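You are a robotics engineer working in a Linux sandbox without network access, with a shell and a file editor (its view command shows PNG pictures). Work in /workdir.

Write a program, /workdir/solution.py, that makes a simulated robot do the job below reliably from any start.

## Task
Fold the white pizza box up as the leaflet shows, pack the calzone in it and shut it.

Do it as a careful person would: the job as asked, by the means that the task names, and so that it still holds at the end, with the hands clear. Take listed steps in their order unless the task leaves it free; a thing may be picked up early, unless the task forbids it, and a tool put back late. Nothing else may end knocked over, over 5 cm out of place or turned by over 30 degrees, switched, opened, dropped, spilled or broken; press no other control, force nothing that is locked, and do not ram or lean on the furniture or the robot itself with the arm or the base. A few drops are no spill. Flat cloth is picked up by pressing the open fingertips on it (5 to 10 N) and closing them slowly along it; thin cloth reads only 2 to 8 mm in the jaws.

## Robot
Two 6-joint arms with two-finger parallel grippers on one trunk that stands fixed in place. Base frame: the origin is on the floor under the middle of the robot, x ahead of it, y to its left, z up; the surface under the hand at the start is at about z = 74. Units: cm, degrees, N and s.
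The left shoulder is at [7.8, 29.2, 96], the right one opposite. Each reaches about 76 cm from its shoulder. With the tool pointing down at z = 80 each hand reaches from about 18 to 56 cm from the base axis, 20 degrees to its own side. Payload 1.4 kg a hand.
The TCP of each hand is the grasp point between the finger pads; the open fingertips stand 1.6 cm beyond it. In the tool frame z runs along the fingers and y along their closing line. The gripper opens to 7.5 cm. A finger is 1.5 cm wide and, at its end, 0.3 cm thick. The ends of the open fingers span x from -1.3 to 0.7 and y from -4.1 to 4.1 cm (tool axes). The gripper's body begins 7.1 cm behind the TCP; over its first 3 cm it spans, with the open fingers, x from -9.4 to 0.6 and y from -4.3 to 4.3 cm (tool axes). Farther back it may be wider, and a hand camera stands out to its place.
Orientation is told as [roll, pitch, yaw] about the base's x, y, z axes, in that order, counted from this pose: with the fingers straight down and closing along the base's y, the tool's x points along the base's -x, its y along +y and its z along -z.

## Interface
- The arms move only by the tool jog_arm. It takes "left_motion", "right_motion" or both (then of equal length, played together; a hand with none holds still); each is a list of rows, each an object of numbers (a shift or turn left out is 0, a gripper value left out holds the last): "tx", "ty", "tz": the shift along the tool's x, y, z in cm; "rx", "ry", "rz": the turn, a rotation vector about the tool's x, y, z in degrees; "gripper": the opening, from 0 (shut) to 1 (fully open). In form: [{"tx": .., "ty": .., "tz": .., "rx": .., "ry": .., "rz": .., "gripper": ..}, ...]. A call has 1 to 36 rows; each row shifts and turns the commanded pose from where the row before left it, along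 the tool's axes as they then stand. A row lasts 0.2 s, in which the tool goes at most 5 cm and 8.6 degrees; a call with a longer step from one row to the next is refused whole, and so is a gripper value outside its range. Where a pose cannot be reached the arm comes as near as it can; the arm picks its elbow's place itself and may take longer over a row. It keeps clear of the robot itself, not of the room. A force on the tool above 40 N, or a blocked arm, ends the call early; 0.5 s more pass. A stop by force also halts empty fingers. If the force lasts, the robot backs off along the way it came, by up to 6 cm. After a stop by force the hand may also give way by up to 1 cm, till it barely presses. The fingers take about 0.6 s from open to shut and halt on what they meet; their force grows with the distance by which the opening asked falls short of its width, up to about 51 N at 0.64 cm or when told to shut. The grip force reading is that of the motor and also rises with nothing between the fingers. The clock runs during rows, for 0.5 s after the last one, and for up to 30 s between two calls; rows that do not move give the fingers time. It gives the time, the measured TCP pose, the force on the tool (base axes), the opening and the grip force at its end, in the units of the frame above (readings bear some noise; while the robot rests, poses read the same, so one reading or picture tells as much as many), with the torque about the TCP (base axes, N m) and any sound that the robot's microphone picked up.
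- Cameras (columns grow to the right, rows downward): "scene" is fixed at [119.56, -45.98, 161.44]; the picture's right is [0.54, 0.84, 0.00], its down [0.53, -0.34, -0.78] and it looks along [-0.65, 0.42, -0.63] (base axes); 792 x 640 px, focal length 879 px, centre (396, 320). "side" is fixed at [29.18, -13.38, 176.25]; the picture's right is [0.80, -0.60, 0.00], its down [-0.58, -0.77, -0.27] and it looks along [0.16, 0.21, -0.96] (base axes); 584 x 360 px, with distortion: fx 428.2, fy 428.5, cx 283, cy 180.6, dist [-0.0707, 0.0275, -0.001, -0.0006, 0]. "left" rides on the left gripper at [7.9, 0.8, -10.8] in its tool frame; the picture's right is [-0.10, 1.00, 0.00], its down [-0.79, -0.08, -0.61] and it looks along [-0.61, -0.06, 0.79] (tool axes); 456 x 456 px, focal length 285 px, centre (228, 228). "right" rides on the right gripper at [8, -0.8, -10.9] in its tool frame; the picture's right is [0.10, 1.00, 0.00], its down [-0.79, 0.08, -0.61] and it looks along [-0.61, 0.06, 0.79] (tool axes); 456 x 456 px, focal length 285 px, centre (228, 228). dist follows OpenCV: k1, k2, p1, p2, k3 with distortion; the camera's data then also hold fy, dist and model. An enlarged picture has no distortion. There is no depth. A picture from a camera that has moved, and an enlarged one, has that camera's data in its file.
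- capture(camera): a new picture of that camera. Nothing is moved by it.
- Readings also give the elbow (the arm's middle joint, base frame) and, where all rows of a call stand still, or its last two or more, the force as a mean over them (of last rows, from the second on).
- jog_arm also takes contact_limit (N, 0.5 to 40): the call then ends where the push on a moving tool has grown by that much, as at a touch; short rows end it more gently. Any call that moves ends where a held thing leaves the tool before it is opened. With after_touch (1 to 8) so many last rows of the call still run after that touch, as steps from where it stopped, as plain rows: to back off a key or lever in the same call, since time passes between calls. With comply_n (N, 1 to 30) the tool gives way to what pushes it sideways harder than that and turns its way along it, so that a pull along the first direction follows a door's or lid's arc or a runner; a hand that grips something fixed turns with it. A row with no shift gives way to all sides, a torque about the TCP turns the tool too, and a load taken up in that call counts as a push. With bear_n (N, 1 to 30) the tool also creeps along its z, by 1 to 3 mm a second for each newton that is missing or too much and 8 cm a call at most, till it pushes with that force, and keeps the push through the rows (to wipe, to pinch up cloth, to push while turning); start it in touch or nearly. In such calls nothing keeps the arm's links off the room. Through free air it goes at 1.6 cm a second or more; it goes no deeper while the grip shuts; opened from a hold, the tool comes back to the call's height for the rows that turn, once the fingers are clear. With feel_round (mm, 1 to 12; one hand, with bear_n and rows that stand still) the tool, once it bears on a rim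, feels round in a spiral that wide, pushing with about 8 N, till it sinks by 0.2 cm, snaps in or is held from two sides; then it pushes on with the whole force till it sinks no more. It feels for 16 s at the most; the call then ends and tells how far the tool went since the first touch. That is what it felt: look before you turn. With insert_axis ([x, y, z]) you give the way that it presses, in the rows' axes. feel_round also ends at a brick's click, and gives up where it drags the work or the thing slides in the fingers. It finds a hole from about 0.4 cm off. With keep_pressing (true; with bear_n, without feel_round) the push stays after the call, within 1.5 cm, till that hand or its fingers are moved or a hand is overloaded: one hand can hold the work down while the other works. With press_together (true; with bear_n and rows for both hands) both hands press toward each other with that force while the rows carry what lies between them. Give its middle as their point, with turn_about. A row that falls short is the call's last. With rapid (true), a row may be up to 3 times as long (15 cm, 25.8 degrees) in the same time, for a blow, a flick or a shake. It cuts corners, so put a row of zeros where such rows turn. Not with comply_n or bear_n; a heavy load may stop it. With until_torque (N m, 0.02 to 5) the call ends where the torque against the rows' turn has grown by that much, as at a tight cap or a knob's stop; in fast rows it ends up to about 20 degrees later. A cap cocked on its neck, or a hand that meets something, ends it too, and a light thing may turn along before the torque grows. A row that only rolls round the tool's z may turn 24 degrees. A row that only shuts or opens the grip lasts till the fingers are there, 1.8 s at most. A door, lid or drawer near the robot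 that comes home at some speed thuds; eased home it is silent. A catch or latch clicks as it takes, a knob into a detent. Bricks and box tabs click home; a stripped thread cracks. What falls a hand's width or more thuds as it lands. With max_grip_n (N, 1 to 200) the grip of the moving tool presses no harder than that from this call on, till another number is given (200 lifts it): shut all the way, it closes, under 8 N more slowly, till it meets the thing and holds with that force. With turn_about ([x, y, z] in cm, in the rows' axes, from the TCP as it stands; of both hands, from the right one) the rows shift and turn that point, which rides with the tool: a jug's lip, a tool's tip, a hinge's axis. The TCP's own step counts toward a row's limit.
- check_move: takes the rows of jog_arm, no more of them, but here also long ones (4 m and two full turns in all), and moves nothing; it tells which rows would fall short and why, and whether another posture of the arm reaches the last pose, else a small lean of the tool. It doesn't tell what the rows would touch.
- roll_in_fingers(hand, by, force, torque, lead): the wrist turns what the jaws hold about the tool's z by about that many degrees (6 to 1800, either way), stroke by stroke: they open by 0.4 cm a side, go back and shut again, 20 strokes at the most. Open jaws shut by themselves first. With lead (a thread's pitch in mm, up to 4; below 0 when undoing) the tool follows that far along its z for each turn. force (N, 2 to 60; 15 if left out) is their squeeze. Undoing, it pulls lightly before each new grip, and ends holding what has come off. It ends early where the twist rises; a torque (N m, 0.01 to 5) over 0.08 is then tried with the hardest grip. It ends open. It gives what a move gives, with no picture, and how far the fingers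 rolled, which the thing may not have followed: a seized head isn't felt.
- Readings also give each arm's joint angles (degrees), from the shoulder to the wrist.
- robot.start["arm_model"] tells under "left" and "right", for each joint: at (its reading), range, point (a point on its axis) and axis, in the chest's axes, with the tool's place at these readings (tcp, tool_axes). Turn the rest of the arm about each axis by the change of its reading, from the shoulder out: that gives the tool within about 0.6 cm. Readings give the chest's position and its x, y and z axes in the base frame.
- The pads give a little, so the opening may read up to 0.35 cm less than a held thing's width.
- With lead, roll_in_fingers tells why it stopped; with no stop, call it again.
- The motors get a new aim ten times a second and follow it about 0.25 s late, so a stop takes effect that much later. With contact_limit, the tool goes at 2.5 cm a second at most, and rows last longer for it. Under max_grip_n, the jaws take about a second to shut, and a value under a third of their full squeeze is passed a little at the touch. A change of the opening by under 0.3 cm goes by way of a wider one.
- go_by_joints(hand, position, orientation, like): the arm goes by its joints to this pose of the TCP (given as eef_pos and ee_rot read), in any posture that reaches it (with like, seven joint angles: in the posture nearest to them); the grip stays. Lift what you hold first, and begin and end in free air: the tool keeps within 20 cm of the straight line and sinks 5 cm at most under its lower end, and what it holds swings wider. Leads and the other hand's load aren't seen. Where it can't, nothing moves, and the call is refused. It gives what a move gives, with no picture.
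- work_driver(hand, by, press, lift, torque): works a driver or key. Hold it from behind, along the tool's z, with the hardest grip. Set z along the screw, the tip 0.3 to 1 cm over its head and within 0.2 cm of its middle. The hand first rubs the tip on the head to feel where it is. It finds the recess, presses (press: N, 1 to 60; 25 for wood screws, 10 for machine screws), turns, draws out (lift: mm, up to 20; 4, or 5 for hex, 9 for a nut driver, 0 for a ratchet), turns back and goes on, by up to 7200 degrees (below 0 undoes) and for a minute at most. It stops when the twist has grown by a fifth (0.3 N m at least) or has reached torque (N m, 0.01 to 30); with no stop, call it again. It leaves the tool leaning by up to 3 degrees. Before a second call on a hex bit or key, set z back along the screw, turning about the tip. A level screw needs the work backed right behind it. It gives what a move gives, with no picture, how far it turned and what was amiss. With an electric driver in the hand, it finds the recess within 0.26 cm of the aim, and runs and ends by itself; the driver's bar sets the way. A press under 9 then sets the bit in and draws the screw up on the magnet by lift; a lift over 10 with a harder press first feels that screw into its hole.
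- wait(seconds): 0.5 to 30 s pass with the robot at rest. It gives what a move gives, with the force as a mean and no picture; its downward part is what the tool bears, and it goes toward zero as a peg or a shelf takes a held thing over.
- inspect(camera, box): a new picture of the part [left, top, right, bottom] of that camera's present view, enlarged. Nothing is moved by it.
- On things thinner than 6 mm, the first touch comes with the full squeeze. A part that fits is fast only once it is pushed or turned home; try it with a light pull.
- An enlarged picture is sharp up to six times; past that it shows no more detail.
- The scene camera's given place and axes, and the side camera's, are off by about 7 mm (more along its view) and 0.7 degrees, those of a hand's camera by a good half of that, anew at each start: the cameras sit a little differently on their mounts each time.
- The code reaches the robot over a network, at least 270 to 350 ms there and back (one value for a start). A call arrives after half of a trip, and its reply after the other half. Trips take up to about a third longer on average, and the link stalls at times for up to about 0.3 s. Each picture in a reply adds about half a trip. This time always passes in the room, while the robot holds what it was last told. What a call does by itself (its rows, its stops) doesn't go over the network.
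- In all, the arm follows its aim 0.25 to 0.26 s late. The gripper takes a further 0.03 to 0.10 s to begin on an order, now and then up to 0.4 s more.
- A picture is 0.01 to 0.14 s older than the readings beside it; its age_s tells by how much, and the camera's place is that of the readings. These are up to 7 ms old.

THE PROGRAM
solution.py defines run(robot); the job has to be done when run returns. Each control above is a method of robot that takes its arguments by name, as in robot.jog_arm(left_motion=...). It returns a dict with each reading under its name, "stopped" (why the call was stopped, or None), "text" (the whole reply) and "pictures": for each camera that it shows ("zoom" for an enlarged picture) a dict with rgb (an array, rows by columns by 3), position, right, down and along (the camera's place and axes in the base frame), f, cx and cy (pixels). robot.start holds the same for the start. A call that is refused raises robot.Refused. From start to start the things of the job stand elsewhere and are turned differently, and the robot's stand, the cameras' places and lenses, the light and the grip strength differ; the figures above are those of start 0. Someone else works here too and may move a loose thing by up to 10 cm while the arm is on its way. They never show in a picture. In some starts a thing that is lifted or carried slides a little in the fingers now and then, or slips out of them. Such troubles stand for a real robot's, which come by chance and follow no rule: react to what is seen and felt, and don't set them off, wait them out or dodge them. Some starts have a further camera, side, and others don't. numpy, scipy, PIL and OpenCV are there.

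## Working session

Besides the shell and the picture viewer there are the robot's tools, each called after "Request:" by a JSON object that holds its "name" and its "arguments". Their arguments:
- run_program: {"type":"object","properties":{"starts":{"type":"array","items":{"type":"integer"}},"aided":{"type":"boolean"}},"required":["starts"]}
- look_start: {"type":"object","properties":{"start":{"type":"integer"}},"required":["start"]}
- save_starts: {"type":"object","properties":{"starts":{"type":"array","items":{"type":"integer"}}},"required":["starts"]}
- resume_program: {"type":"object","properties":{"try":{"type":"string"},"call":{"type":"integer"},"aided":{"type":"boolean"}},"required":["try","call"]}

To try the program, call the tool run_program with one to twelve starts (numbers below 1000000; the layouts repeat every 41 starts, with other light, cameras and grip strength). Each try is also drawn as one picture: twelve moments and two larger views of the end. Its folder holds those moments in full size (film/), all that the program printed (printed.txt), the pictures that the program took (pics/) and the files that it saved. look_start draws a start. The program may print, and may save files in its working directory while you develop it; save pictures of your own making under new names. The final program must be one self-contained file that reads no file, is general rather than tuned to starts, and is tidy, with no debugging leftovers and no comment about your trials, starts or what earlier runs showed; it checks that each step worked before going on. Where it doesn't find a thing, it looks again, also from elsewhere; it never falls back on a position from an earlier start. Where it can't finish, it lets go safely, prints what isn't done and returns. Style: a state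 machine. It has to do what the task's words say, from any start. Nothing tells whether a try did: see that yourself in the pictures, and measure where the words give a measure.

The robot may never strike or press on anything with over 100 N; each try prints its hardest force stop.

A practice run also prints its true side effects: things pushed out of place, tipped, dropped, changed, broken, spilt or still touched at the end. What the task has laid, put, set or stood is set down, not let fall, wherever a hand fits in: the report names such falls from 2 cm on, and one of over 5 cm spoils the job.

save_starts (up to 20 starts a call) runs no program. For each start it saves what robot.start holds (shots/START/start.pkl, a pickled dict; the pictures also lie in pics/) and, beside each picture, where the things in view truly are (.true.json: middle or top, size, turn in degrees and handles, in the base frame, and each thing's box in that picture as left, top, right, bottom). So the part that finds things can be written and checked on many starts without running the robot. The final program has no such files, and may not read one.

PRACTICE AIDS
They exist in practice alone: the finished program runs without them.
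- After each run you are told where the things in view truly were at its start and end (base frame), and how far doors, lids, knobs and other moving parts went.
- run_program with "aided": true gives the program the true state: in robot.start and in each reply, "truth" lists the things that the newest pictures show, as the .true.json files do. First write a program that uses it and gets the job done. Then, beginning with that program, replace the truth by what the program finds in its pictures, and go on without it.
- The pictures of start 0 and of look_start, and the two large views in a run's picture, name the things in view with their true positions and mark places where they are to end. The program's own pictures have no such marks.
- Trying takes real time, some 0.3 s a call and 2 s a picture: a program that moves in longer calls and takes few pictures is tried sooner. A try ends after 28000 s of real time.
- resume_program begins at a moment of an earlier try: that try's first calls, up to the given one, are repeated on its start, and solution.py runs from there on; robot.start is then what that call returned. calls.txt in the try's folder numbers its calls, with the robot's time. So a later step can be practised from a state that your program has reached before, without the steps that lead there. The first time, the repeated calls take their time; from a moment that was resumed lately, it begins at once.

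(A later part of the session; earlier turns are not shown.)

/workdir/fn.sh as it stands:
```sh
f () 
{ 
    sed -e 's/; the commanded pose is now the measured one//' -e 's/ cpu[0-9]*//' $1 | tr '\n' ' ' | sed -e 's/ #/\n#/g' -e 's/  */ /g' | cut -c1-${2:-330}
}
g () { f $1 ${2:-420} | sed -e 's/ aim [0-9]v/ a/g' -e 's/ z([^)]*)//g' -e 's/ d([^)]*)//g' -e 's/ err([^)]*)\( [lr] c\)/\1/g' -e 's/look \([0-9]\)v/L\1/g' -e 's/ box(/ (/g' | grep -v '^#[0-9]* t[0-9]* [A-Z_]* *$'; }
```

Request:
{"name": "run_program", "arguments": {"starts": [145,124,128,135,134,123,127,142], "aided": true}}

```text
start 145: the program ran to its end; ended at 1761 s after 902 calls; force stops 0; side effects: none; picture: runs/085_start145/film.png
truly, at the start (base frame, cm): white pizza box middle [38.5, 2.6, 74.1], turned 48.0 degrees; calzone middle [62.6, -18.0, 76.7], turned -144.0 degrees; white pizza box inside top [38.4, 2.7, 74.3], turned 48.0 degrees; white pizza box back wall middle [29.8, 10.5, 74.1], turned to -0.0 degrees (shut 90.0, open 0.0); white pizza box left back ear middle [22.2, 2.1, 74.1], turned to 0.0 degrees (shut 90.0, open 0.0); white pizza box lid middle [21.4, 18.1, 74.1], turned to 0.0 degrees (shut 90.0, open 0.0); white pizza box left lid wing middle [14.2, 10.7, 74.1], turned to 0.0 degrees (shut 90.0, open 0.0); white pizza box right back ear middle [37.4, 18.9, 74.1], turned to 0.0 degrees (shut 90.0, open 0.0); white pizza box left side middle [30.9, -5.8, 74.1], turned to 0.0 degrees (shut 90.0, open 0.0); white pizza box right lid wing middle [28.1, 26.0, 74.1], turned to 0.0 degrees (shut 90.0, open 0.0); white pizza box right side middle [46.1, 11.0, 74.1], turned to 0.0 degrees (shut 90.0, open 0.0); white pizza box lid flap middle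 [13.4, 25.4, 74.1], turned to 0.0 degrees (shut 90.0, open 0.0); white pizza box front wall middle [47.3, -5.4, 74.1], turned to -0.0 degrees (shut 90.0, open 0.0); white pizza box left front ear middle [39.6, -13.7, 74.1], turned to -0.0 degrees (shut 90.0, open 0.0); white pizza box wall top middle [49.5, -7.4, 74.1], turned to -0.0 degrees (shut 90.0, open 0.0); white pizza box right front ear middle [54.8, 3.1, 74.1], turned to -0.0 degrees (shut 90.0, open 0.0)
truly, at the end (base frame, cm): white pizza box middle [43.2, -19.4, 74.1], turned 32.0 degrees; calzone middle [43.2, -19.0, 75.8], turned -148.0 degrees; white pizza box inside top [43.1, -19.2, 74.3], turned 32.0 degrees; pizza box leaflet middle [52.0, 40.0, 87.3], turned -45.0 degrees; white pizza box left side middle [35.8, -24.0, 76.8], turned to 88.4 degrees (shut 90.0, open 0.0); white pizza box left lid wing middle [27.2, -10.2, 86.2], turned to 75.7 degrees (shut 90.0, open 0.0); white pizza box left front ear middle [43.0, -29.9, 76.9], turned to 89.9 degrees (shut 90.0, open 0.0); white pizza box wall top middle [47.9, -26.9, 79.5], turned to 74.2 degrees (shut 90.0, open 0.0); white pizza box inner wall middle [47.7, -26.6, 77.0], turned to 104.8 degrees (shut 90.0, open 0.0); white pizza box front wall middle [48.1, -27.2, 76.8], turned to 89.7 degrees (shut 90.0, open 0.0); white pizza box left back ear middle [33.9, -15.4, 76.9], turned to 99.5 degrees (shut 90.0, open 0.0); white pizza box lid flap middle [32.1, -1.4, 94.0], turned to 66.4 degrees (shut 90.0, open 0.0); white pizza box lid middle [33.8, -4.3, 84.9], turned to 18.5 degrees (shut 90.0, open 0.0); white pizza box right front ear middle [52.8, -23.9, 76.9], turned to 89.6 degrees (shut 90.0, open 0.0)
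truly, parts that move: white pizza box back wall turns from 90 (shut) to 0 (open) degrees: -0 at the start, -8 to 91.2 on the way, 39.6 at the end; white pizza box left back ear turns from 90 (shut) to 0 (open) degrees: 0 at the start, -61.1 to 166.1 on the way, 99.5 at the end; white pizza box lid turns from 90 (shut) to 0 (open) degrees: 0 at the start, -2.8 to 40 on the way, 18.5 at the end; white pizza box left lid wing turns from 90 (shut) to 0 (open) degrees: 0 at the start, 0 to 147.4 on the way, 75.7 at the end; white pizza box right back ear turns from 90 (shut) to 0 (open) degrees: 0 at the start, -27.8 to 151.7 on the way, 90.6 at the end; white pizza box left side turns from 90 (shut) to 0 (open) degrees: 0 at the start, 0 to 155.5 on the way, 88.4 at the end; white pizza box right lid wing turns from 90 (shut) to 0 (open) degrees: 0 at the start, 0 to 148.3 on the way, 88.2 at the end; white pizza box right side turns from 90 (shut) to 0 (open) degrees: 0 at the start, 0 to 146.2 on the way, 88.7 at the end

start 124: the program ran to its end; ended at 1802 s after 904 calls; force stops 0; side effects: none; picture: runs/085_start124/film.png
truly, at the start (base frame, cm): white pizza box middle [46.9, 19.1, 74.1], turned 75.0 degrees; calzone middle [69.1, -7.4, 76.7], turned 170.0 degrees; white pizza box inside top [46.7, 19.2, 74.3], turned 75.0 degrees; white pizza box back wall middle [35.5, 22.2, 74.1], turned to -0.0 degrees (shut 90.0, open 0.0); white pizza box right back ear middle [38.5, 33.1, 74.1], turned to 0.0 degrees (shut 90.0, open 0.0); white pizza box lid middle [24.6, 25.2, 74.1], turned to 0.0 degrees (shut 90.0, open 0.0); white pizza box right lid wing middle [26.9, 35.2, 74.1], turned to 0.0 degrees (shut 90.0, open 0.0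); white pizza box left back ear middle [32.6, 11.3, 74.1], turned to 0.0 degrees (shut 90.0, open 0.0); white pizza box right side middle [49.9, 30.0, 74.1], turned to 0.0 degrees (shut 90.0, open 0.0); white pizza box left lid wing middle [21.5, 15.4, 74.1], turned to 0.0 degrees (shut 90.0, open 0.0); white pizza box lid flap middle [14.1, 28.0, 74.1], turned to 0.0 degrees (shut 90.0, open 0.0); white pizza box left side middle [43.9, 8.2, 74.1], turned to 0.0 degrees (shut 90.0, open 0.0); white pizza box front wall middle [58.3, 16.0, 74.1], turned to -0.0 degrees (shut 90.0, open 0.0); white pizza box right front ear middle [61.2, 26.9, 74.1], turned to -0.0 degrees (shut 90.0, open 0.0); white pizza box wall top middle [61.2, 15.2, 74.1], turned to -0.0 degrees (shut 90.0, open 0.0); pizza box leaflet middle [64.3, 44.3, 87.3], turned -47.0 degrees
truly, at the end (base frame, cm): white pizza box middle [42.4, -6.2, 74.2], turned 6.0 degrees; calzone middle [69.1, -7.4, 76.7], turned 170.0 degrees; white pizza box inside top [42.4, -6.0, 74.3], turned 6.0 degrees; white pizza box right lid wing middle [48.1, 18.1, 76.2], turned to 86.4 degrees (shut 90.0, open 0.0); white pizza box left lid wing middle [31.8, 16.2, 76.2], turned to 95.3 degrees (shut 90.0, open 0.0); white pizza box lid middle [39.8, 16.8, 74.1], turned to 0.0 degrees (shut 90.0, open 0.0); white pizza box lid flap middle [38.7, 26.9, 75.7], turned to 45.6 degrees (shut 90.0, open 0.0); white pizza box back wall middle [41.1, 5.6, 74.2], turned to -0.1 degrees (shut 90.0, open 0.0); white pizza box right back ear middle [47.1, 3.1, 76.8], turned to 91.4 degrees (shut 90.0, open 0.0); white pizza box left back ear middle [35.8, 2.0, 76.7], turned to 88.6 degrees (shut 90.0, open 0.0); white pizza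 box left side middle [33.9, -7.2, 76.8], turned to 91.4 degrees (shut 90.0, open 0.0); white pizza box right side middle [51.0, -5.2, 76.8], turned to 89.6 degrees (shut 90.0, open 0.0); pizza box leaflet middle [64.3, 44.3, 87.3], turned -47.0 degrees; white pizza box wall top middle [43.4, -15.0, 79.5], turned to 78.6 degrees (shut 90.0, open 0.0); white pizza box inner wall middle [43.3, -14.6, 77.0], turned to 100.5 degrees (shut 90.0, open 0.0); white pizza box left front ear middle [37.8, -15.6, 76.7], turned to 89.6 degrees (shut 90.0, open 0.0)
truly, parts that move: white pizza box back wall turns from 90 (shut) to 0 (open) degrees: -0 at the start, -0.4 to 2.2 on the way, -0.1 at the end; white pizza box right back ear turns from 90 (shut) to 0 (open) degrees: 0 at the start, -38.4 to 154.5 on the way, 91.4 at the end; white pizza box lid turns from 90 (shut) to 0 (open) degrees: 0 at the start, -0.2 to 0.2 on the way, 0 at the end; white pizza box right lid wing turns from 90 (shut) to 0 (open) degrees: 0 at the start, 0 to 145.2 on the way, 86.4 at the end; white pizza box left back ear turns from 90 (shut) to 0 (open) degrees: 0 at the start, -32.8 to 149.6 on the way, 88.6 at the end; white pizza box right side turns from 90 (shut) to 0 (open) degrees: 0 at the start, 0 to 149.2 on the way, 89.6 at the end; white pizza box left lid wing turns from 90 (shut) to 0 (open) degrees: 0 at the start, 0 to 158.8 on the way, 95.3 at the end; white pizza box lid flap turns from 90 (shut) to 0 (open) degrees: 0 at the start, 0 to 101.4 on the way, 45.6 at the end

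start 128: the program ran to its end; ended at 180 s after 93 calls; force stops 0; side effects: none; picture: runs/085_start128/film.png
truly, at the start (base frame, cm): white pizza box middle [29.2, 7.2, 74.1], turned 46.0 degrees; calzone middle [66.6, -18.4, 76.7], turned 19.0 degrees; white pizza box inside top [29.1, 7.3, 74.3], turned 46.0 degrees; white pizza box right side middle [37.1, 15.3, 74.1], turned to 0.0 degrees (shut 90.0, open 0.0); white pizza box right back ear middle [28.7, 23.5, 74.1], turned to 0.0 degrees (shut 90.0, open 0.0); pizza box leaflet middle [57.9, 22.4, 87.3], turned -42.0 degrees; white pizza box right front ear middle [45.5, 7.0, 74.1], turned to -0.0 degrees (shut 90.0, open 0.0); white pizza box back wall middle [20.8, 15.5, 74.1], turned to -0.0 degrees (shut 90.0, open 0.0); white pizza box right lid wing middle [19.6, 31.0, 74.1], turned to 0.0 degrees (shut 90.0, open 0.0); white pizza box front wall middle [37.7, -1.1, 74.1], turned to -0.0 degrees (shut 90.0, open 0.0); white pizza box wall top middle [39.8, -3.2, 74.1], turned to -0.0 degrees (shut 90.0, open 0.0); white pizza box lid middle [12.7, 23.4, 74.1], turned to 0.0 degrees (shut 90.0, open 0.0); white pizza box inner wall middle [41.9, -5.2, 74.1], turned to -0.0 degrees (shut 90.0, open 0.0); white pizza box left side middle [21.3, -0.9, 74.1], turned to 0.0 degrees (shut 90.0, open 0.0); white pizza box left back ear middle [12.9, 7.3, 74.1], turned to 0.0 degrees (shut 90.0, open 0.0); white pizza box left front ear middle [29.7, -9.1, 74.1], turned to -0.0 degrees (shut 90.0, open 0.0)
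truly, at the end (base frame, cm): white pizza box middle [28.8, 7.3, 74.2], turned 45.0 degrees; calzone middle [66.6, -18.4, 76.7], turned 19.0 degrees; white pizza box inside top [28.7, 7.4, 74.3], turned 45.0 degrees; white pizza box left front ear middle [29.2, -9.0, 74.2], turned to 0.3 degrees (shut 90.0, open 0.0); white pizza box inner wall middle [41.3, -5.1, 75.3], turned to 17.4 degrees (shut 90.0, open 0.0); white pizza box lid middle [12.4, 23.5, 74.1], turned to 0.0 degrees (shut 90.0, open 0.0); white pizza box left lid wing middle [4.9, 16.5, 74.2], turned to 0.0 degrees (shut 90.0, open 0.0); white pizza box lid flap middle [4.7, 31.2, 74.1], turned to 0.0 degrees (shut 90.0, open 0.0); white pizza box wall top middle [39.4, -3.2, 74.2], turned to 6.2 degrees (shut 90.0, open 0.0)
truly, parts that move: white pizza box right side turns from 90 (shut) to 0 (open) degrees: 0 at the start, 0 to 0 on the way, 0 at the end; white pizza box right back ear turns from 90 (shut) to 0 (open) degrees: 0 at the start, 0 to 0.1 on the way, 0.1 at the end; white pizza box right front ear turns from 90 (shut) to 0 (open) degrees: -0 at the start, -0 to 0.4 on the way, 0.4 at the end; white pizza box back wall turns from 90 (shut) to 0 (open) degrees: -0 at the start, -0 to 0.1 on the way, 0.1 at the end; white pizza box right lid wing turns from 90 (shut) to 0 (open) degrees: 0 at the start, 0 to 0 on the way, 0 at the end; white pizza box front wall turns from 90 (shut) to 0 (open) degrees: -0 at the start, -1 to -0 on the way, -0.4 at the end; white pizza box wall top turns from 90 (shut) to 0 (open) degrees: -0 at the start, -0 to 22.4 on the way, 6.2 at the end; white pizza box lid turns from 90 (shut) to 0 (open) degrees: 0 at the start, 0 to 0.1 on the way, 0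 at the end

start 135: the program ran to its end; ended at 2009 s after 1027 calls; force stops 0; side effects: none; picture: runs/085_start135/film.png
truly, at the start (base frame, cm): white pizza box middle [33.7, 8.3, 74.1], turned 21.0 degrees; calzone middle [60.5, -4.8, 76.7], turned -93.0 degrees; white pizza box inside top [33.7, 8.4, 74.3], turned 21.0 degrees; white pizza box back wall middle [29.5, 19.3, 74.1], turned to -0.0 degrees (shut 90.0, open 0.0); white pizza box right back ear middle [40.1, 23.3, 74.1], turned to 0.0 degrees (shut 90.0, open 0.0); white pizza box lid middle [25.5, 29.9, 74.1], turned to 0.0 degrees (shut 90.0, open 0.0); white pizza box right side middle [44.3, 12.3, 74.1], turned to 0.0 degrees (shut 90.0, open 0.0); white pizza box right lid wing middle [35.0, 33.9, 74.1], turned to 0.0 degrees (shut 90.0, open 0.0); white pizza box left back ear middle [19.0, 15.3, 74.1], turned to 0.0 degrees (shut 90.0, open 0.0); pizza box leaflet middle [54.4, 37.8, 87.3], turned -47.0 degrees; white pizza box left lid wing middle [15.8, 26.6, 74.1], turned to 0.0 degrees (shut 90.0, open 0.0); white pizza box left side middle [23.1, 4.3, 74.1], turned to -0.0 degrees (shut 90.0, open 0.0); white pizza box lid flap middle [21.7, 40.1, 74.1], turned to 0.0 degrees (shut 90.0, open 0.0); white pizza box front wall middle [37.9, -2.8, 74.1], turned to -0.0 degrees (shut 90.0, open 0.0); white pizza box right front ear middle [48.4, 1.3, 74.1], turned to -0.0 degrees (shut 90.0, open 0.0); white pizza box wall top middle [39.0, -5.6, 74.1], turned to -0.0 degrees (shut 90.0, open 0.0)
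truly, at the end (base frame, cm): white pizza box middle [38.0, -2.3, 74.1], turned 18.0 degrees; calzone middle [38.2, -1.8, 75.8], turned -69.0 degrees; white pizza box inside top [37.9, -2.2, 74.3], turned 18.0 degrees; white pizza box wall top middle [40.7, -10.8, 79.5], turned to 78.3 degrees (shut 90.0, open 0.0); white pizza box left side middle [29.8, -5.0, 76.8], turned to 91.2 degrees (shut 90.0, open 0.0); white pizza box inner wall middle [40.5, -10.4, 77.0], turned to 100.8 degrees (shut 90.0, open 0.0); white pizza box left front ear middle [35.3, -12.5, 76.7], turned to 89.6 degrees (shut 90.0, open 0.0); white pizza box front wall middle [40.8, -11.1, 76.8], turned to 89.6 degrees (shut 90.0, open 0.0); white pizza box left back ear middle [29.9, 4.4, 76.7], turned to 89.7 degrees (shut 90.0, open 0.0); white pizza box right front ear middle [46.1, -9.0, 76.8], turned to 89.6 degrees (shut 90.0, open 0.0); white pizza box right side middle [46.2, 0.3, 76.8], turned to 90.8 degrees (shut 90.0, open 0.0); white pizza box right back ear middle [40.7, 7.7, 76.8], turned to 91.1 degrees (shut 90.0, open 0.0); white pizza box back wall middle [34.4, 8.9, 74.4], turned to 5.7 degrees (shut 90.0, open 0.0); white pizza box left lid wing middle [23.1, 17.4, 77.1], turned to 92.6 degrees (shut 90.0, open 0.0); white pizza box lid middle [30.9, 19.7, 75.0], turned to -3.4 degrees (shut 90.0, open 0.0); serving board middle [60.4, -4.8, 74.6], turned 177.0 degrees
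truly, parts that move: white pizza box back wall turns from 90 (shut) to 0 (open) degrees: -0 at the start, -0.2 to 54.6 on the way, 5.7 at the end; white pizza box right back ear turns from 90 (shut) to 0 (open) degrees: 0 at the start, -66.7 to 154.6 on the way, 91.1 at the end; white pizza box lid turns from 90 (shut) to 0 (open) degrees: 0 at the start, -5.5 to 7.3 on the way, -3.4 at the end; white pizza box right side turns from 90 (shut) to 0 (open) degrees: 0 at the start, 0 to 157.3 on the way, 90.8 at the end; white pizza box right lid wing turns from 90 (shut) to 0 (open) degrees: 0 at the start, 0 to 147.7 on the way, 87.9 at the end; white pizza box left back ear turns from 90 (shut) to 0 (open) degrees: 0 at the start, -33.3 to 151.9 on the way, 89.7 at the end; white pizza box left lid wing turns from 90 (shut) to 0 (open) degrees: 0 at the start, 0 to 154.9 on the way, 92.6 at the end; white pizza box left side turns from 90 (shut) to 0 (open) degrees: -0 at the start, -0 to 148 on the way, 91.2 at the end

start 134: the program ran to its end; ended at 1881 s after 959 calls; force stops 1, the hardest at 40 N; side effects: none; picture: runs/085_start134/film.png
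truly, at the start (base frame, cm): white pizza box middle [48.7, 18.7, 74.1], turned -17.0 degrees; calzone middle [59.5, -19.1, 76.7], turned 72.0 degrees; white pizza box inside top [48.7, 18.8, 74.3], turned -17.0 degrees; white pizza box left side middle [37.8, 21.9, 74.1], turned to 0.0 degrees (shut 90.0, open 0.0); white pizza box left front ear middle [34.5, 10.6, 74.1], turned to -0.0 degrees (shut 90.0, open 0.0); white pizza box left back ear middle [41.2, 33.2, 74.1], turned to 0.0 degrees (shut 90.0, open 0.0); white pizza box front wall middle [45.3, 7.3, 74.1], turned to -0.0 degrees (shut 90.0, open 0.0); white pizza box wall top middle [44.5, 4.5, 74.1], turned to -0.0 degrees (shut 90.0, open 0.0); white pizza box back wall middle [52.1, 30.0, 74.1], turned to -0.0 degrees (shut 90.0, open 0.0); white pizza box inner wall middle [43.6, 1.6, 74.1], turned to -0.0 degrees (shut 90.0, open 0.0); white pizza box right side middle [59.5, 15.4, 74.1], turned to 0.0 degrees (shut 90.0, open 0.0); white pizza box left lid wing middle [45.6, 44.1, 74.1], turned to 0.0 degrees (shut 90.0, open 0.0); white pizza box right front ear middle [56.2, 4.2, 74.1], turned to -0.0 degrees (shut 90.0, open 0.0); white pizza box right back ear middle [62.9, 26.7, 74.1], turned to 0.0 degrees (shut 90.0, open 0.0); white pizza box lid middle [55.3, 40.8, 74.1], turned to 0.0 degrees (shut 90.0, open 0.0); white pizza box right lid wing middle [65.3, 38.2, 74.1], turned to 0.0 degrees (shut 90.0, open 0.0)
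truly, at the end (base frame, cm): white pizza box middle [38.8, -21.6, 74.1], turned 4.0 degrees; white pizza box wall top middle [39.4, -30.5, 79.5], turned to 83.9 degrees (shut 90.0, open 0.0); white pizza box left front ear middle [33.8, -30.9, 76.7], turned to 89.6 degrees (shut 90.0, open 0.0); white pizza box front wall middle [39.5, -30.8, 76.8], turned to 89.5 degrees (shut 90.0, open 0.0); white pizza box inner wall middle [39.4, -30.1, 76.9], turned to 95.3 degrees (shut 90.0, open 0.0); white pizza box lid flap middle [39.4, -29.6, 76.6], turned to 85.4 degrees (shut 90.0, open 0.0); white pizza box left side middle [30.2, -22.3, 76.8], turned to 91.3 degrees (shut 90.0, open 0.0); white pizza box left lid wing middle [30.6, -21.8, 77.0], turned to 89.8 degrees (shut 90.0, open 0.0); white pizza box lid middle [38.7, -20.9, 79.1], turned to 94.4 degrees (shut 90.0, open 0.0); white pizza box right front ear middle [45.2, -30.0, 76.8], turned to 89.6 degrees (shut 90.0, open 0.0); white pizza box right lid wing middle [46.9, -20.6, 77.0], turned to 90.9 degrees (shut 90.0, open 0.0); white pizza box left back ear middle [32.5, -13.2, 76.7], turned to 89.8 degrees (shut 90.0, open 0.0); white pizza box right side middle [47.4, -21.0, 76.8], turned to 89.6 degrees (shut 90.0, open 0.0); white pizza box back wall middle [38.1, -12.4, 76.8], turned to 87.8 degrees (shut 90.0, open 0.0); white pizza box right back ear middle [43.9, -12.4, 76.8], turned to 89.8 degrees (shut 90.0, open 0.0)
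truly, parts that move: white pizza box left side turns from 90 (shut) to 0 (open) degrees: 0 at the start, 0 to 156 on the way, 91.3 at the end; white pizza box left front ear turns from 90 (shut) to 0 (open) degrees: -0 at the start, -62.5 to 153.5 on the way, 89.6 at the end; white pizza box left back ear turns from 90 (shut) to 0 (open) degrees: 0 at the start, -62.5 to 153.6 on the way, 89.8 at the end; white pizza box front wall turns from 90 (shut) to 0 (open) degrees: -0 at the start, -11.6 to 90.6 on the way, 89.5 at the end; white pizza box wall top turns from 90 (shut) to 0 (open) degrees: -0 at the start, -0 to 84.9 on the way, 83.9 at the end; white pizza box back wall turns from 90 (shut) to 0 (open) degrees: -0 at the start, -0.7 to 90.5 on the way, 87.8 at the end; white pizza box inner wall turns from 90 (shut) to 0 (open) degrees: -0 at the start, -0 to 130.9 on the way, 95.3 at the end; white pizza box right side turns from 90 (shut) to 0 (open) degrees: 0 at the start, 0 to 146.9 on the way, 89.6 at the end

start 123: the program ran to its end; ended at 130 s after 65 calls; force stops 0; side effects: none; picture: runs/085_start123/film.png
truly, at the start (base frame, cm): white pizza box middle [35.4, 15.1, 74.1], turned 70.0 degrees; calzone middle [58.7, -9.1, 76.7], turned -80.0 degrees; white pizza box inside top [35.2, 15.1, 74.3], turned 70.0 degrees; white pizza box right side middle [39.3, 25.7, 74.1], turned to 0.0 degrees (shut 90.0, open 0.0); white pizza box right back ear middle [28.2, 29.7, 74.1], turned to 0.0 degrees (shut 90.0, open 0.0); white pizza box back wall middle [24.3, 19.1, 74.1], turned to -0.0 degrees (shut 90.0, open 0.0); pizza box leaflet middle [56.5, 37.6, 87.3], turned -55.0 degrees; white pizza box right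 front ear middle [50.3, 21.6, 74.1], turned to -0.0 degrees (shut 90.0, open 0.0); white pizza box right lid wing middle [16.9, 32.8, 74.1], turned to 0.0 degrees (shut 90.0, open 0.0); white pizza box front wall middle [46.5, 11.0, 74.1], turned to -0.0 degrees (shut 90.0, open 0.0); white pizza box lid middle [13.7, 23.0, 74.1], turned to 0.0 degrees (shut 90.0, open 0.0); white pizza box left side middle [31.5, 4.5, 74.1], turned to 0.0 degrees (shut 90.0, open 0.0); white pizza box left back ear middle [20.5, 8.5, 74.1], turned to 0.0 degrees (shut 90.0, open 0.0); white pizza box wall top middle [49.3, 10.0, 74.1], turned to -0.0 degrees (shut 90.0, open 0.0); white pizza box inner wall middle [52.1, 9.0, 74.1], turned to -0.0 degrees (shut 90.0, open 0.0); white pizza box left lid wing middle [9.8, 13.5, 74.1], turned to 0.0 degrees (shut 90.0, open 0.0)
truly, at the end (base frame, cm): white pizza box middle [35.4, 15.1, 74.1], turned 70.0 degrees; calzone middle [58.7, -9.1, 76.7], turned -80.0 degrees; white pizza box inside top [35.2, 15.1, 74.3], turned 70.0 degrees; white pizza box right lid wing middle [16.9, 32.8, 74.1], turned to 0.0 degrees (shut 90.0, open 0.0); white pizza box lid middle [13.7, 23.0, 74.1], turned to 0.0 degrees (shut 90.0, open 0.0); white pizza box right back ear middle [28.2, 29.7, 74.1], turned to 0.0 degrees (shut 90.0, open 0.0)
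truly, parts that move: white pizza box right side turns from 90 (shut) to 0 (open) degrees: 0 at the start, 0 to 0 on the way, 0 at the end; white pizza box right back ear turns from 90 (shut) to 0 (open) degrees: 0 at the start, 0 to 0 on the way, 0 at the end; white pizza box back wall turns from 90 (shut) to 0 (open) degrees: -0 at the start, -0 to -0 on the way, -0 at the end; white pizza box right front ear turns from 90 (shut) to 0 (open) degrees: -0 at the start, -0 to -0 on the way, -0 at the end; white pizza box right lid wing turns from 90 (shut) to 0 (open) degrees: 0 at the start, 0 to 0 on the way, 0 at the end; white pizza box front wall turns from 90 (shut) to 0 (open) degrees: -0 at the start, -0 to -0 on the way, -0 at the end; white pizza box lid turns from 90 (shut) to 0 (open) degrees: 0 at the start, 0 to 0 on the way, 0 at the end; white pizza box left side turns from 90 (shut) to 0 (open) degrees: 0 at the start, 0 to 0 on the way, 0 at the end

start 127: the program ran to its end; ended at 1700 s after 814 calls; force stops 0; side effects: none; picture: runs/085_start127/film.png
truly, at the start (base frame, cm): white pizza box middle [49.2, 16.6, 74.1], turned -13.0 degrees; calzone middle [53.8, -17.3, 76.7], turned -132.0 degrees; white pizza box inside top [49.3, 16.8, 74.3], turned -13.0 degrees; white pizza box left side middle [38.2, 19.2, 74.1], turned to -0.0 degrees (shut 90.0, open 0.0); white pizza box left back ear middle [40.9, 30.6, 74.1], turned to 0.0 degrees (shut 90.0, open 0.0); white pizza box left front ear middle [35.5, 7.7, 74.1], turned to -0.0 degrees (shut 90.0, open 0.0); white pizza box back wall middle [51.9, 28.1, 74.1], turned to -0.0 degrees (shut 90.0, open 0.0); white pizza box front wall middle [46.5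, 5.1, 74.1], turned to -0.0 degrees (shut 90.0, open 0.0); white pizza box wall top middle [45.9, 2.2, 74.1], turned to -0.0 degrees (shut 90.0, open 0.0); white pizza box left lid wing middle [44.5, 41.8, 74.1], turned to 0.0 degrees (shut 90.0, open 0.0); white pizza box inner wall middle [45.2, -0.7, 74.1], turned to -0.0 degrees (shut 90.0, open 0.0); white pizza box right side middle [60.2, 14.0, 74.1], turned to 0.0 degrees (shut 90.0, open 0.0); white pizza box lid middle [54.5, 39.1, 74.1], turned to 0.0 degrees (shut 90.0, open 0.0); white pizza box right back ear middle [62.9, 25.5, 74.1], turned to 0.0 degrees (shut 90.0, open 0.0); white pizza box right front ear middle [57.6, 2.6, 74.1], turned to -0.0 degrees (shut 90.0, open 0.0); serving board middle [53.7, -17.3, 74.6], turned 138.0 degrees
truly, at the end (base frame, cm): white pizza box middle [44.1, 3.9, 74.1], turned -39.0 degrees; calzone middle [53.8, -17.3, 76.7], turned -132.0 degrees; white pizza box inside top [44.2, 4.0, 74.3], turned -39.0 degrees; white pizza box inner wall middle [36.5, -5.6, 79.9], turned to 63.4 degrees (shut 90.0, open 0.0); white pizza box left front ear middle [33.3, 0.3, 77.2], turned to 75.9 degrees (shut 90.0, open 0.0); white pizza box left back ear middle [45.2, 15.2, 77.1], turned to 75.3 degrees (shut 90.0, open 0.0); white pizza box left side middle [37.0, 9.5, 76.8], turned to 82.5 degrees (shut 90.0, open 0.0); white pizza box wall top middle [35.6, -6.7, 77.6], turned to 29.3 degrees (shut 90.0, open 0.0); white pizza box front wall middle [37.0, -5.0, 75.7], turned to 36.1 degrees (shut 90.0, open 0.0); white pizza box back wall middle [51.5, 13.1, 74.2], turned to 0.1 degrees (shut 90.0, open 0.0); white pizza box right back ear middle [54.8, 6.4, 77.6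], turned to 92.7 degrees (shut 90.0, open 0.0); white pizza box right front ear middle [43.3, -8.3, 77.5], turned to 67.0 degrees (shut 90.0, open 0.0); white pizza box right side middle [51.5, -2.1, 76.7], turned to 71.0 degrees (shut 90.0, open 0.0); white pizza box lid middle [58.5, 21.9, 74.2], turned to -0.1 degrees (shut 90.0, open 0.0); white pizza box left lid wing middle [50.7, 28.6, 74.2], turned to 0.1 degrees (shut 90.0, open 0.0); white pizza box right lid wing middle [66.8, 15.8, 74.2], turned to 0.1 degrees (shut 90.0, open 0.0)
truly, parts that move: white pizza box left side turns from 90 (shut) to 0 (open) degrees: -0 at the start, -0 to 145.3 on the way, 82.5 at the end; white pizza box left back ear turns from 90 (shut) to 0 (open) degrees: 0 at the start, -25.5 to 155.1 on the way, 75.3 at the end; white pizza box left front ear turns from 90 (shut) to 0 (open) degrees: -0 at the start, -25.6 to 150.6 on the way, 75.9 at the end; white pizza box back wall turns from 90 (shut) to 0 (open) degrees: -0 at the start, -0.9 to 0.5 on the way, 0.1 at the end; white pizza box front wall turns from 90 (shut) to 0 (open) degrees: -0 at the start, -0.2 to 90.6 on the way, 36.1 at the end; white pizza box wall top turns from 90 (shut) to 0 (open) degrees: -0 at the start, -0.8 to 71.3 on the way, 29.3 at the end; white pizza box left lid wing turns from 90 (shut) to 0 (open) degrees: 0 at the start, 0 to 0.2 on the way, 0.1 at the end; white pizza box inner wall turns from 90 (shut) to 0 (open) degrees: -0 at the start, -0 to 133.8 on the way, 63.4 at the end

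start 142: the program ran to its end; ended at 1229 s after 594 calls; force stops 0; side effects: none; picture: runs/085_start142/film.png
truly, at the start (base frame, cm): white pizza box middle [39.1, 8.4, 74.1], turned 21.0 degrees; calzone middle [57.7, -17.8, 76.7], turned 77.0 degrees; white pizza box inside top [39.0, 8.6, 74.3], turned 21.0 degrees; white pizza box back wall middle [34.8, 19.4, 74.1], turned to -0.0 degrees (shut 90.0, open 0.0); white pizza box right back ear middle [45.3, 23.5, 74.1], turned to 0.0 degrees (shut 90.0, open 0.0); white pizza box lid middle [30.7, 30.0, 74.1], turned to 0.0 degrees (shut 90.0, open 0.0); white pizza box right lid wing middle [40.1, 34.0, 74.2], turned to 0.0 degrees (shut 90.0, open 0.0); white pizza box left back ear middle [24.3, 15.3, 74.1], turned to 0.0 degrees (shut 90.0, open 0.0); white pizza box left lid wing middle [21.0, 26.5, 74.1], turned to 0.0 degrees (shut 90.0, open 0.0); white pizza box right side middle [49.6, 12.6, 74.1], turned to 0.0 degrees (shut 90.0, open 0.0); white pizza box left side middle [28.6, 4.3, 74.1], turned to 0.0 degrees (shut 90.0, open 0.0); pizza box leaflet middle [62.0, 28.7, 87.3], turned -56.0 degrees; white pizza box lid flap middle [26.7, 40.1, 74.2], turned to -0.0 degrees (shut 90.0, open 0.0); white pizza box front wall middle [43.4, -2.6, 74.1], turned to -0.0 degrees (shut 90.0, open 0.0); white pizza box right front ear middle [53.9, 1.6, 74.2], turned to 0.0 degrees (shut 90.0, open 0.0); white pizza box wall top middle [44.5, -5.4, 74.1], turned to -0.0 degrees (shut 90.0, open 0.0)
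truly, at the end (base frame, cm): white pizza box middle [39.4, -11.1, 74.1], turned -15.0 degrees; calzone middle [57.8, -17.9, 76.7], turned 76.0 degrees; white pizza box inside top [39.4, -10.9, 74.3], turned -15.0 degrees; white pizza box left side middle [31.0, -8.9, 76.8], turned to 89.4 degrees (shut 90.0, open 0.0); white pizza box wall top middle [37.2, -19.7, 79.5], turned to 89.6 degrees (shut 90.0, open 0.0); white pizza box left front ear middle [31.6, -18.2, 76.8], turned to 89.6 degrees (shut 90.0, open 0.0); white pizza box front wall middle [37.1, -20.0, 76.8], turned to 89.5 degrees (shut 90.0, open 0.0); white pizza box inner wall middle [37.2, -19.3, 76.8], turned to 89.6 degrees (shut 90.0, open 0.0); white pizza box left back ear middle [36.0, -1.2, 76.8], turned to 91.5 degrees (shut 90.0, open 0.0); white pizza box right front ear middle [42.7, -21.1, 76.8], turned to 89.6 degrees (shut 90.0, open 0.0); white pizza box right side middle [47.8, -13.3, 76.8], turned to 89.4 degrees (shut 90.0, open 0.0); white pizza box back wall middle [42.4, 0.4, 74.2], turned to 0.1 degrees (shut 90.0, open 0.0); white pizza box right back ear middle [47.1, -4.2, 76.8], turned to 93.5 degrees (shut 90.0, open 0.0); white pizza box left lid wing middle [35.4, 14.2, 74.2], turned to 0.2 degrees (shut 90.0, open 0.0); serving board middle [57.9, -17.9, 74.6], turned -14.0 degrees; white pizza box lid middle [45.2, 11.3, 74.2], turned to -0.1 degrees (shut 90.0, open 0.0)
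truly, parts that move: white pizza box back wall turns from 90 (shut) to 0 (open) degrees: -0 at the start, -1.1 to 2.2 on the way, 0.1 at the end; white pizza box right back ear turns from 90 (shut) to 0 (open) degrees: 0 at the start, -23.7 to 158 on the way, 93.5 at the end; white pizza box lid turns from 90 (shut) to 0 (open) degrees: 0 at the start, -0.3 to 0.2 on the way, -0.1 at the end; white pizza box right lid wing turns from 90 (shut) to 0 (open) degrees: 0 at the start, 0 to 0.2 on the way, 0.2 at the end; white pizza box left back ear turns from 90 (shut) to 0 (open) degrees: 0 at the start, -39.4 to 153.9 on the way, 91.5 at the end; white pizza box left lid wing turns from 90 (shut) to 0 (open) degrees: 0 at the start, 0 to 0.2 on the way, 0.2 at the end; white pizza box right side turns from 90 (shut) to 0 (open) degrees: 0 at the start, 0 to 144.7 on the way, 89.4 at the end; white pizza box left side turns from 90 (shut) to 0 (open) degrees: 0 at the start, 0 to 149.4 on the way, 89.4 at the end
```

```bash
cd /workdir; . ./fn.sh; for n in 123 128; do echo == $n; tail -n 25 runs/085_start$n/log.txt | cut -c1-260; done
```

```text
== 123
  !! 50 ['left hand out of reach, approached as far as the arm can: row 1 (row 1: joint 4 at its end (1 is at the shoulder); short by 1.4 cm and 7.0 degrees)']
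Trouble while creasing the inner wall: the left hand was stopped: out of reach
#50 t118 cpu11 RECOVER
   look 4v err(0.1 -0.0 -0.8) box(35.2 16.1 71.2) 
#54 t118 cpu11 CREASE_FRONT
   goal (26.2 10.1 53.2) 0s
   slide
  !! 55 ['left hand out of reach, approached as far as the arm can: row 1 (row 1: joint 4 at its end (1 is at the shoulder); short by 1.4 cm and 7.0 degrees)']
Trouble while creasing the inner wall: the left hand was stopped: out of reach
#55 t122 cpu12 RECOVER
   look 4v err(0.1 -0.0 -0.8) box(35.2 16.2 71.2) 
#59 t122 cpu12 CREASE_FRONT
   goal (23.2 16.2 47.2) 0s
   slide
  !! 60 ['left hand out of reach, approached as far as the arm can: row 1 (row 1: joint 4 at its end (1 is at the shoulder); short by 1.4 cm and 6.0 degrees)']
Trouble while creasing the inner wall: the left hand was stopped: out of reach
#60 t126 cpu13 RECOVER
   look 4v err(0.1 0.0 -0.8) box(35.2 16.2 71.2) 
#64 t126 cpu13 CREASE_FRONT
   goal (26.2 13.2 41.2) 0s
   slide
  !! 65 ['left hand out of reach, approached as far as the arm can: row 1 (row 1: joint 4 at its end (1 is at the shoulder); short by 1.3 cm and 6.0 degrees)']
Trouble while creasing the inner wall: the left hand was stopped: out of reach
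STOPPED
END t130 cpu13 calls 65 pics 39
== 128
  !! 78 ['left hand out of reach, approached as far as the arm can: row 1 (row 1: joint 4 at its end (1 is at the shoulder); short by 2.7 cm and 7.0 degrees)']
Trouble while raising the side walls: the left hand was stopped: out of reach
#78 t168 cpu12 RECOVER
   look 4v Eiw+4 box(28.8 6.9 45.4) 
#82 t168 cpu12 RAISE_SIDES
   goal (37.8 3.9 51.4) 0s
   slide
  !! 83 ['left hand out of reach, approached as far as the arm can: row 1 (row 1: joint 4 at its end (1 is at the shoulder); short by 2.6 cm and 7.0 degrees)']
Trouble while raising the side walls: the left hand was stopped: out of reach
#83 t172 cpu12 RECOVER
   look 4v Eiw+5 box(28.8 6.9 45.4) 
#87 t172 cpu13 RAISE_SIDES
   goal (37.8 3.9 39.4) 0s
   slide
  !! 88 ['left hand out of reach, approached as far as the arm can: row 1 (row 1: joint 4 at its end (1 is at the shoulder); short by 2.9 cm and 7.0 degrees)']
Trouble while raising the side walls: the left hand was stopped: out of reach
#88 t176 cpu13 RECOVER
   look 4v Efw-4 Eiw+5 box(28.8 6.9 45.5) 
#92 t176 cpu13 RAISE_SIDES
   goal (34.8 6.9 57.5) 0s
   slide
  !! 93 ['left hand out of reach, approached as far as the arm can: row 1 (row 1: joint 4 at its end (1 is at the shoulder); short by 2.8 cm and 7.0 degrees)']
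Trouble while raising the side walls: the left hand was stopped: out of reach
STOPPED
END t180 cpu14 calls 93 pics 52
```

```bash
cd /workdir; wc -l src/*.py; cat fn.sh; cat dev.py
```

```text
    81 src/a_base.py
   155 src/b_arm.py
   112 src/c_box.py
   133 src/d_hands.py
   232 src/e_plan.py
   212 src/f_work.py
   299 src/g_folds.py
   233 src/h_see.py
   283 src/i_eyes.py
   245 src/j_work.py
   346 src/k_job.py
  2331 total
f () 
{ 
    sed -e 's/; the commanded pose is now the measured one//' -e 's/ cpu[0-9]*//' $1 | tr '\n' ' ' | sed -e 's/ #/\n#/g' -e 's/  */ /g' | cut -c1-${2:-330}
}
g () { f $1 ${2:-420} | sed -e 's/ aim [0-9]v/ a/g' -e 's/ z([^)]*)//g' -e 's/ d([^)]*)//g' -e 's/ err([^)]*)\( [lr] c\)/\1/g' -e 's/look \([0-9]\)v/L\1/g' -e 's/ box(/ (/g' | grep -v '^#[0-9]* t[0-9]* [A-Z_]* *$'; }
import os
os.environ['OMP_NUM_THREADS']=os.environ['OPENBLAS_NUM_THREADS']='1'
import builtins, pickle, time, traceback, glob
from core import *
import core
cv2.setNumThreads(1)
np.set_printoptions(suppress=True,precision=2,linewidth=200)
def print(*a):
    with open('log.txt','a') as f: builtins.print(*a,file=f)
core.print=print
def short(k): return ''.join(w[0] for w in k.split())
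def vec(v,n=1): return '('+' '.join(f'{x:.{n}f}' for x in v)+')'
class Spy:
    def __init__(s,robot): s.r=robot; s.start=robot.start; s.Refused=robot.Refused; s.truth={}; s.n=0; s.pics=0; s.take(robot.start)
    def take(s,r):
        for t in r.get('truth') or []: s.truth[t['name'].replace('white pizza box ','').replace('white pizza ','')]=t
    def __getattr__(s,k):
        if k.startswith('__'): raise AttributeError(k)
        def f(**a):
            r=getattr(s.r,k)(**a); s.n+=1; s.take(r); s.pics+=len(r.get('pictures') or {})
            extra=[l[:200] for l in r['text'].split('\n') if l and not l.startswith(('time','left_','right_','chest','stops so far')) and 'joints allow' not in l]
            if extra and k in('jog_arm','wait'): print('  !!',s.n,extra)
            return r
        return f
class Stop(Exception): pass
class Dev(Job):
    FIX=False; STOP=None; LIMIT=3400; TROUBLES=99; SHARE=9
    def __init__(s,robot,start=None):
        s.spy=Spy(robot)
        if start: s.spy.start=start
        else: pickle.dump({k:({c:{**p,'rgb':np.zeros(p['rgb'].shape[:2]+(0,),np.uint8)} for c,p in v.items()} if k=='pictures' else v) for k,v in robot.start.items()},open('start.pkl','wb'))
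        super().__init__(s.spy); s.gauge=np.zeros(3); s.taken=[]; s.t0=time.process_time(); s.shown={}; s.count=Counter()
        view_of=s.eyes.view_of
        def noted(camera,picture,blocks):
            v=view_of(camera,picture,blocks); s.taken.append(dict(camera=camera,pic=s.spy.pics,reply={k:x for k,x in s.hands.reply.items() if k.endswith(('angles','width'))},blocks=blocks)); return v
        s.eyes.view_of=noted
        for name in STATES: setattr(s,name,s.wrapped(name,getattr(s,name)))
    KEEP=('box','leaflet','board','edge','strokes','contents','gauge','interrupted')
    def wrapped(s,name,f):
        def g():
            if name!='recover' and s.edge is not None:
                s.dump('state',dict(call=s.spy.n,state=name,errors=s.eyes.errors,aim=s.hands.aim,goal=s.hands.goal,**{k:getattr(s,k) for k in s.KEEP}))
            s.count[name]+=1
            if name==s.STOP or s.hands.reply['time']>s.LIMIT or s.count['recover']>s.TROUBLES or s.count[name]>STATES[name][1]*s.SHARE+1: raise Stop
            if (name,s.spy.n)!=getattr(s,'last',None): print(f"#{s.spy.n} t{s.hands.reply['time']:.0f} cpu{time.process_time()-s.t0:.0f} {name.upper()}")
            r=f()
            if name in('survey','calibrate') and s.box is not None:
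                t=s.true(); print('  ',r,'box',vec(numbers_of(s.box)[:3]),'leaf',s.leaflet,'board',s.board,'edge',s.edge and (round(bearing(s.edge[0])),round(s.edge[1],1)))
                s.dump('views',dict(kind=name,taken=s.taken,true=t and numbers_of(t))); s.taken=[]
                if t and name=='calibrate':
                    s.gauge=numbers_of(s.box)[:3]-numbers_of(t)[:3]; print('   gauge',s.gauge)
                if name=='calibrate':
                    for c,e in s.eyes.errors.items(): print('   ',c,vec(e))
            return r
        return g
    def dump(s,file,x):
        with open(file+'.pkl','ab') as f: pickle.dump(x,f)
    def true(s):
        t=s.spy.truth
        if 'box' not in t: return None
        b=t['box']; yaw=b['yaw']
        if 'front wall' in t and 'back wall' in t and abs(b['tilt'])<3:
            y=bearing(np.array(t['back wall']['pivot'])-t['front wall']['pivot'])-90
            if abs(wrap(y-yaw))<1: yaw=y
        return Box(b['centre'],yaw,{k:v['now'] for k,v in t.items() if 'now' in v})
    def report(s,kind,expected,loose,extra=''):
        t=s.true(); n=len(s.taken)
        s.dump('views',dict(kind=kind,call=s.spy.n,taken=s.taken,expected=numbers_of(expected),loose=loose,got=numbers_of(s.box),true=t and numbers_of(t),gauge=s.gauge,errors=s.eyes.errors)); s.taken=[]
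        A=(t or s.box).angles; line=f'   {kind} {n}v'; bad=False
        if t:
            d=numbers_of(s.box)-numbers_of(t); d[:3]-=s.gauge; d[2]=wrap(d[2]); e=dict(zip(NAMES[1:],d[3:])); e['inner wall']+=e.pop('wall top')
            bad=np.abs(d[:2]).max()>1 or abs(d[2])>3 or max(map(abs,e.values()))>10
            line+=f' err{vec(d[:3])}'*bool(np.abs(d[:2]).max()>.25 or abs(d[2])>.8)+''.join(f' E{short(k)}{v:+.0f}' for k,v in e.items() if abs(v)>3.5)+' BAD'*bool(bad)+f" tilt{s.spy.truth['box']['tilt']}"*(s.spy.truth['box']['tilt']>1)
        if kind=='look':
            line+=f' box{vec(numbers_of(s.box)[:3])} '+' '.join(f'{short(k)}={v:.0f}' for k,v in A.items() if abs(v-s.shown.get(k,0))>2.5 or k in loose); s.shown={k:v if abs(v-s.shown.get(k,0))>2.5 or k in loose else s.shown.get(k,0) for k,v in A.items()}
        print(line+extra)
        if bad and s.FIX: s.box=box_from(numbers_of(t)+np.r_[s.gauge,np.zeros(14)])
    def look(s,expected,loose=()):
        try: super().look(expected,loose)
        finally: s.report('look',expected,loose)
    def aim(s,plan,ways):
        was=s.box; path=None
        try: path=super().aim(plan,ways); return path
        finally: s.report('aim',was,(),f' {plan.hand[0]} c{plan.cost:.1f} z{vec(plan.path[1].axes[:,2]@was.axes)}'+(f' d{vec(path[1].tip-plan.path[1].tip)}' if path else ''))
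    def better_place(s,rate):
        t=time.process_time(); r=super().better_place(rate)
        if r: print(f"   goal {vec(numbers_of(r)[:3])} {time.process_time()-t:.0f}s")
        return r
    def carry(s,p): print('   carry'); super().carry(p)
    def slide(s,p): print('   slide'); super().slide(p)
    def see_calzone(s,views,near,span):
        c=super().see_calzone(views,near,span); t=s.spy.truth.get('calzone')
        s.dump('views',dict(kind='calzone',call=s.spy.n,taken=s.taken,near=near,span=span,true=t,errors=s.eyes.errors)); s.taken=[]
        print('   calzone',c and vec(np.r_[c.foot,c.yaw]),t and (t['centre'],t['yaw'])); return c
    def go(s,state='survey'):
        try: s.run(state)
        except Stop: print('STOPPED')
        except Exception: print(traceback.format_exc())
        print(f"END t{s.hands.reply['time']:.0f} cpu{time.process_time()-s.t0:.0f} calls {s.spy.n} pics {s.spy.pics}")
def records(file):
    with open(file,'rb') as f:
        while True:
            try: yield pickle.load(f)
            except EOFError: return
def resumed(robot,folder,call,cls=Dev):
    folder=glob.glob(f'/workdir/runs/{folder}*')[0]; st=pickle.load(open(folder+'/start.pkl','rb')); pickle.dump(st,open('start.pkl','wb'))
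    r=[r for r in records(folder+'/state.pkl') if r['call']==call][0]
    s=cls(robot,st); s.spy.n=call; s.hands.note(robot.start if 'left_joint angles' in robot.start else s.spy.wait(seconds=.5))
    for k in s.KEEP: setattr(s,k,r[k])
    s.eyes.errors=r['errors']; s.eyes.relax([]); s.hands.aim=r['aim']; s.hands.goal=r['goal']
    return s,r['state']
def traced(s,keys,hand=None,camera='scene'):
    """Print true angles after each move."""
    hands=s.hands; play=hands.play; s.on=False
    def g(paths,*a,**k):
        r=play(paths,*a,**k)
        if s.on:
            s.spy.capture(camera=camera); t=s.true(); h=hand or list(paths)[0]; p=paths[list(paths)[0]][-1]
            loc=lambda x:vec((x-t.middle-np.r_[s.gauge[:2],0])@t.axes)
            print(f"  {s.spy.n} goal{loc(p.tip)} at{loc(hands.pose(h)[0])} f{vec(hands.goal[h].force@t.axes,0)} F{vec(np.array(hands.reply[h+'_contact_force'])@t.axes,0)} w{hands.opening(h):.2f} "+' '.join(f'{short(k)}{t.angles[k]:.0f}' for k in keys)+f" b{vec(numbers_of(t)[:3])}"+f" tilt{s.spy.truth['box']['tilt']}"*(s.spy.truth['box']['tilt']>0.5))
        return r
    hands.play=g
    down=s.come_down
    def d(*a): s.on=True; down(*a)
    s.come_down=d
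    unpin=s.unpin
    def u(): s.on=False; unpin()
    s.unpin=u
```

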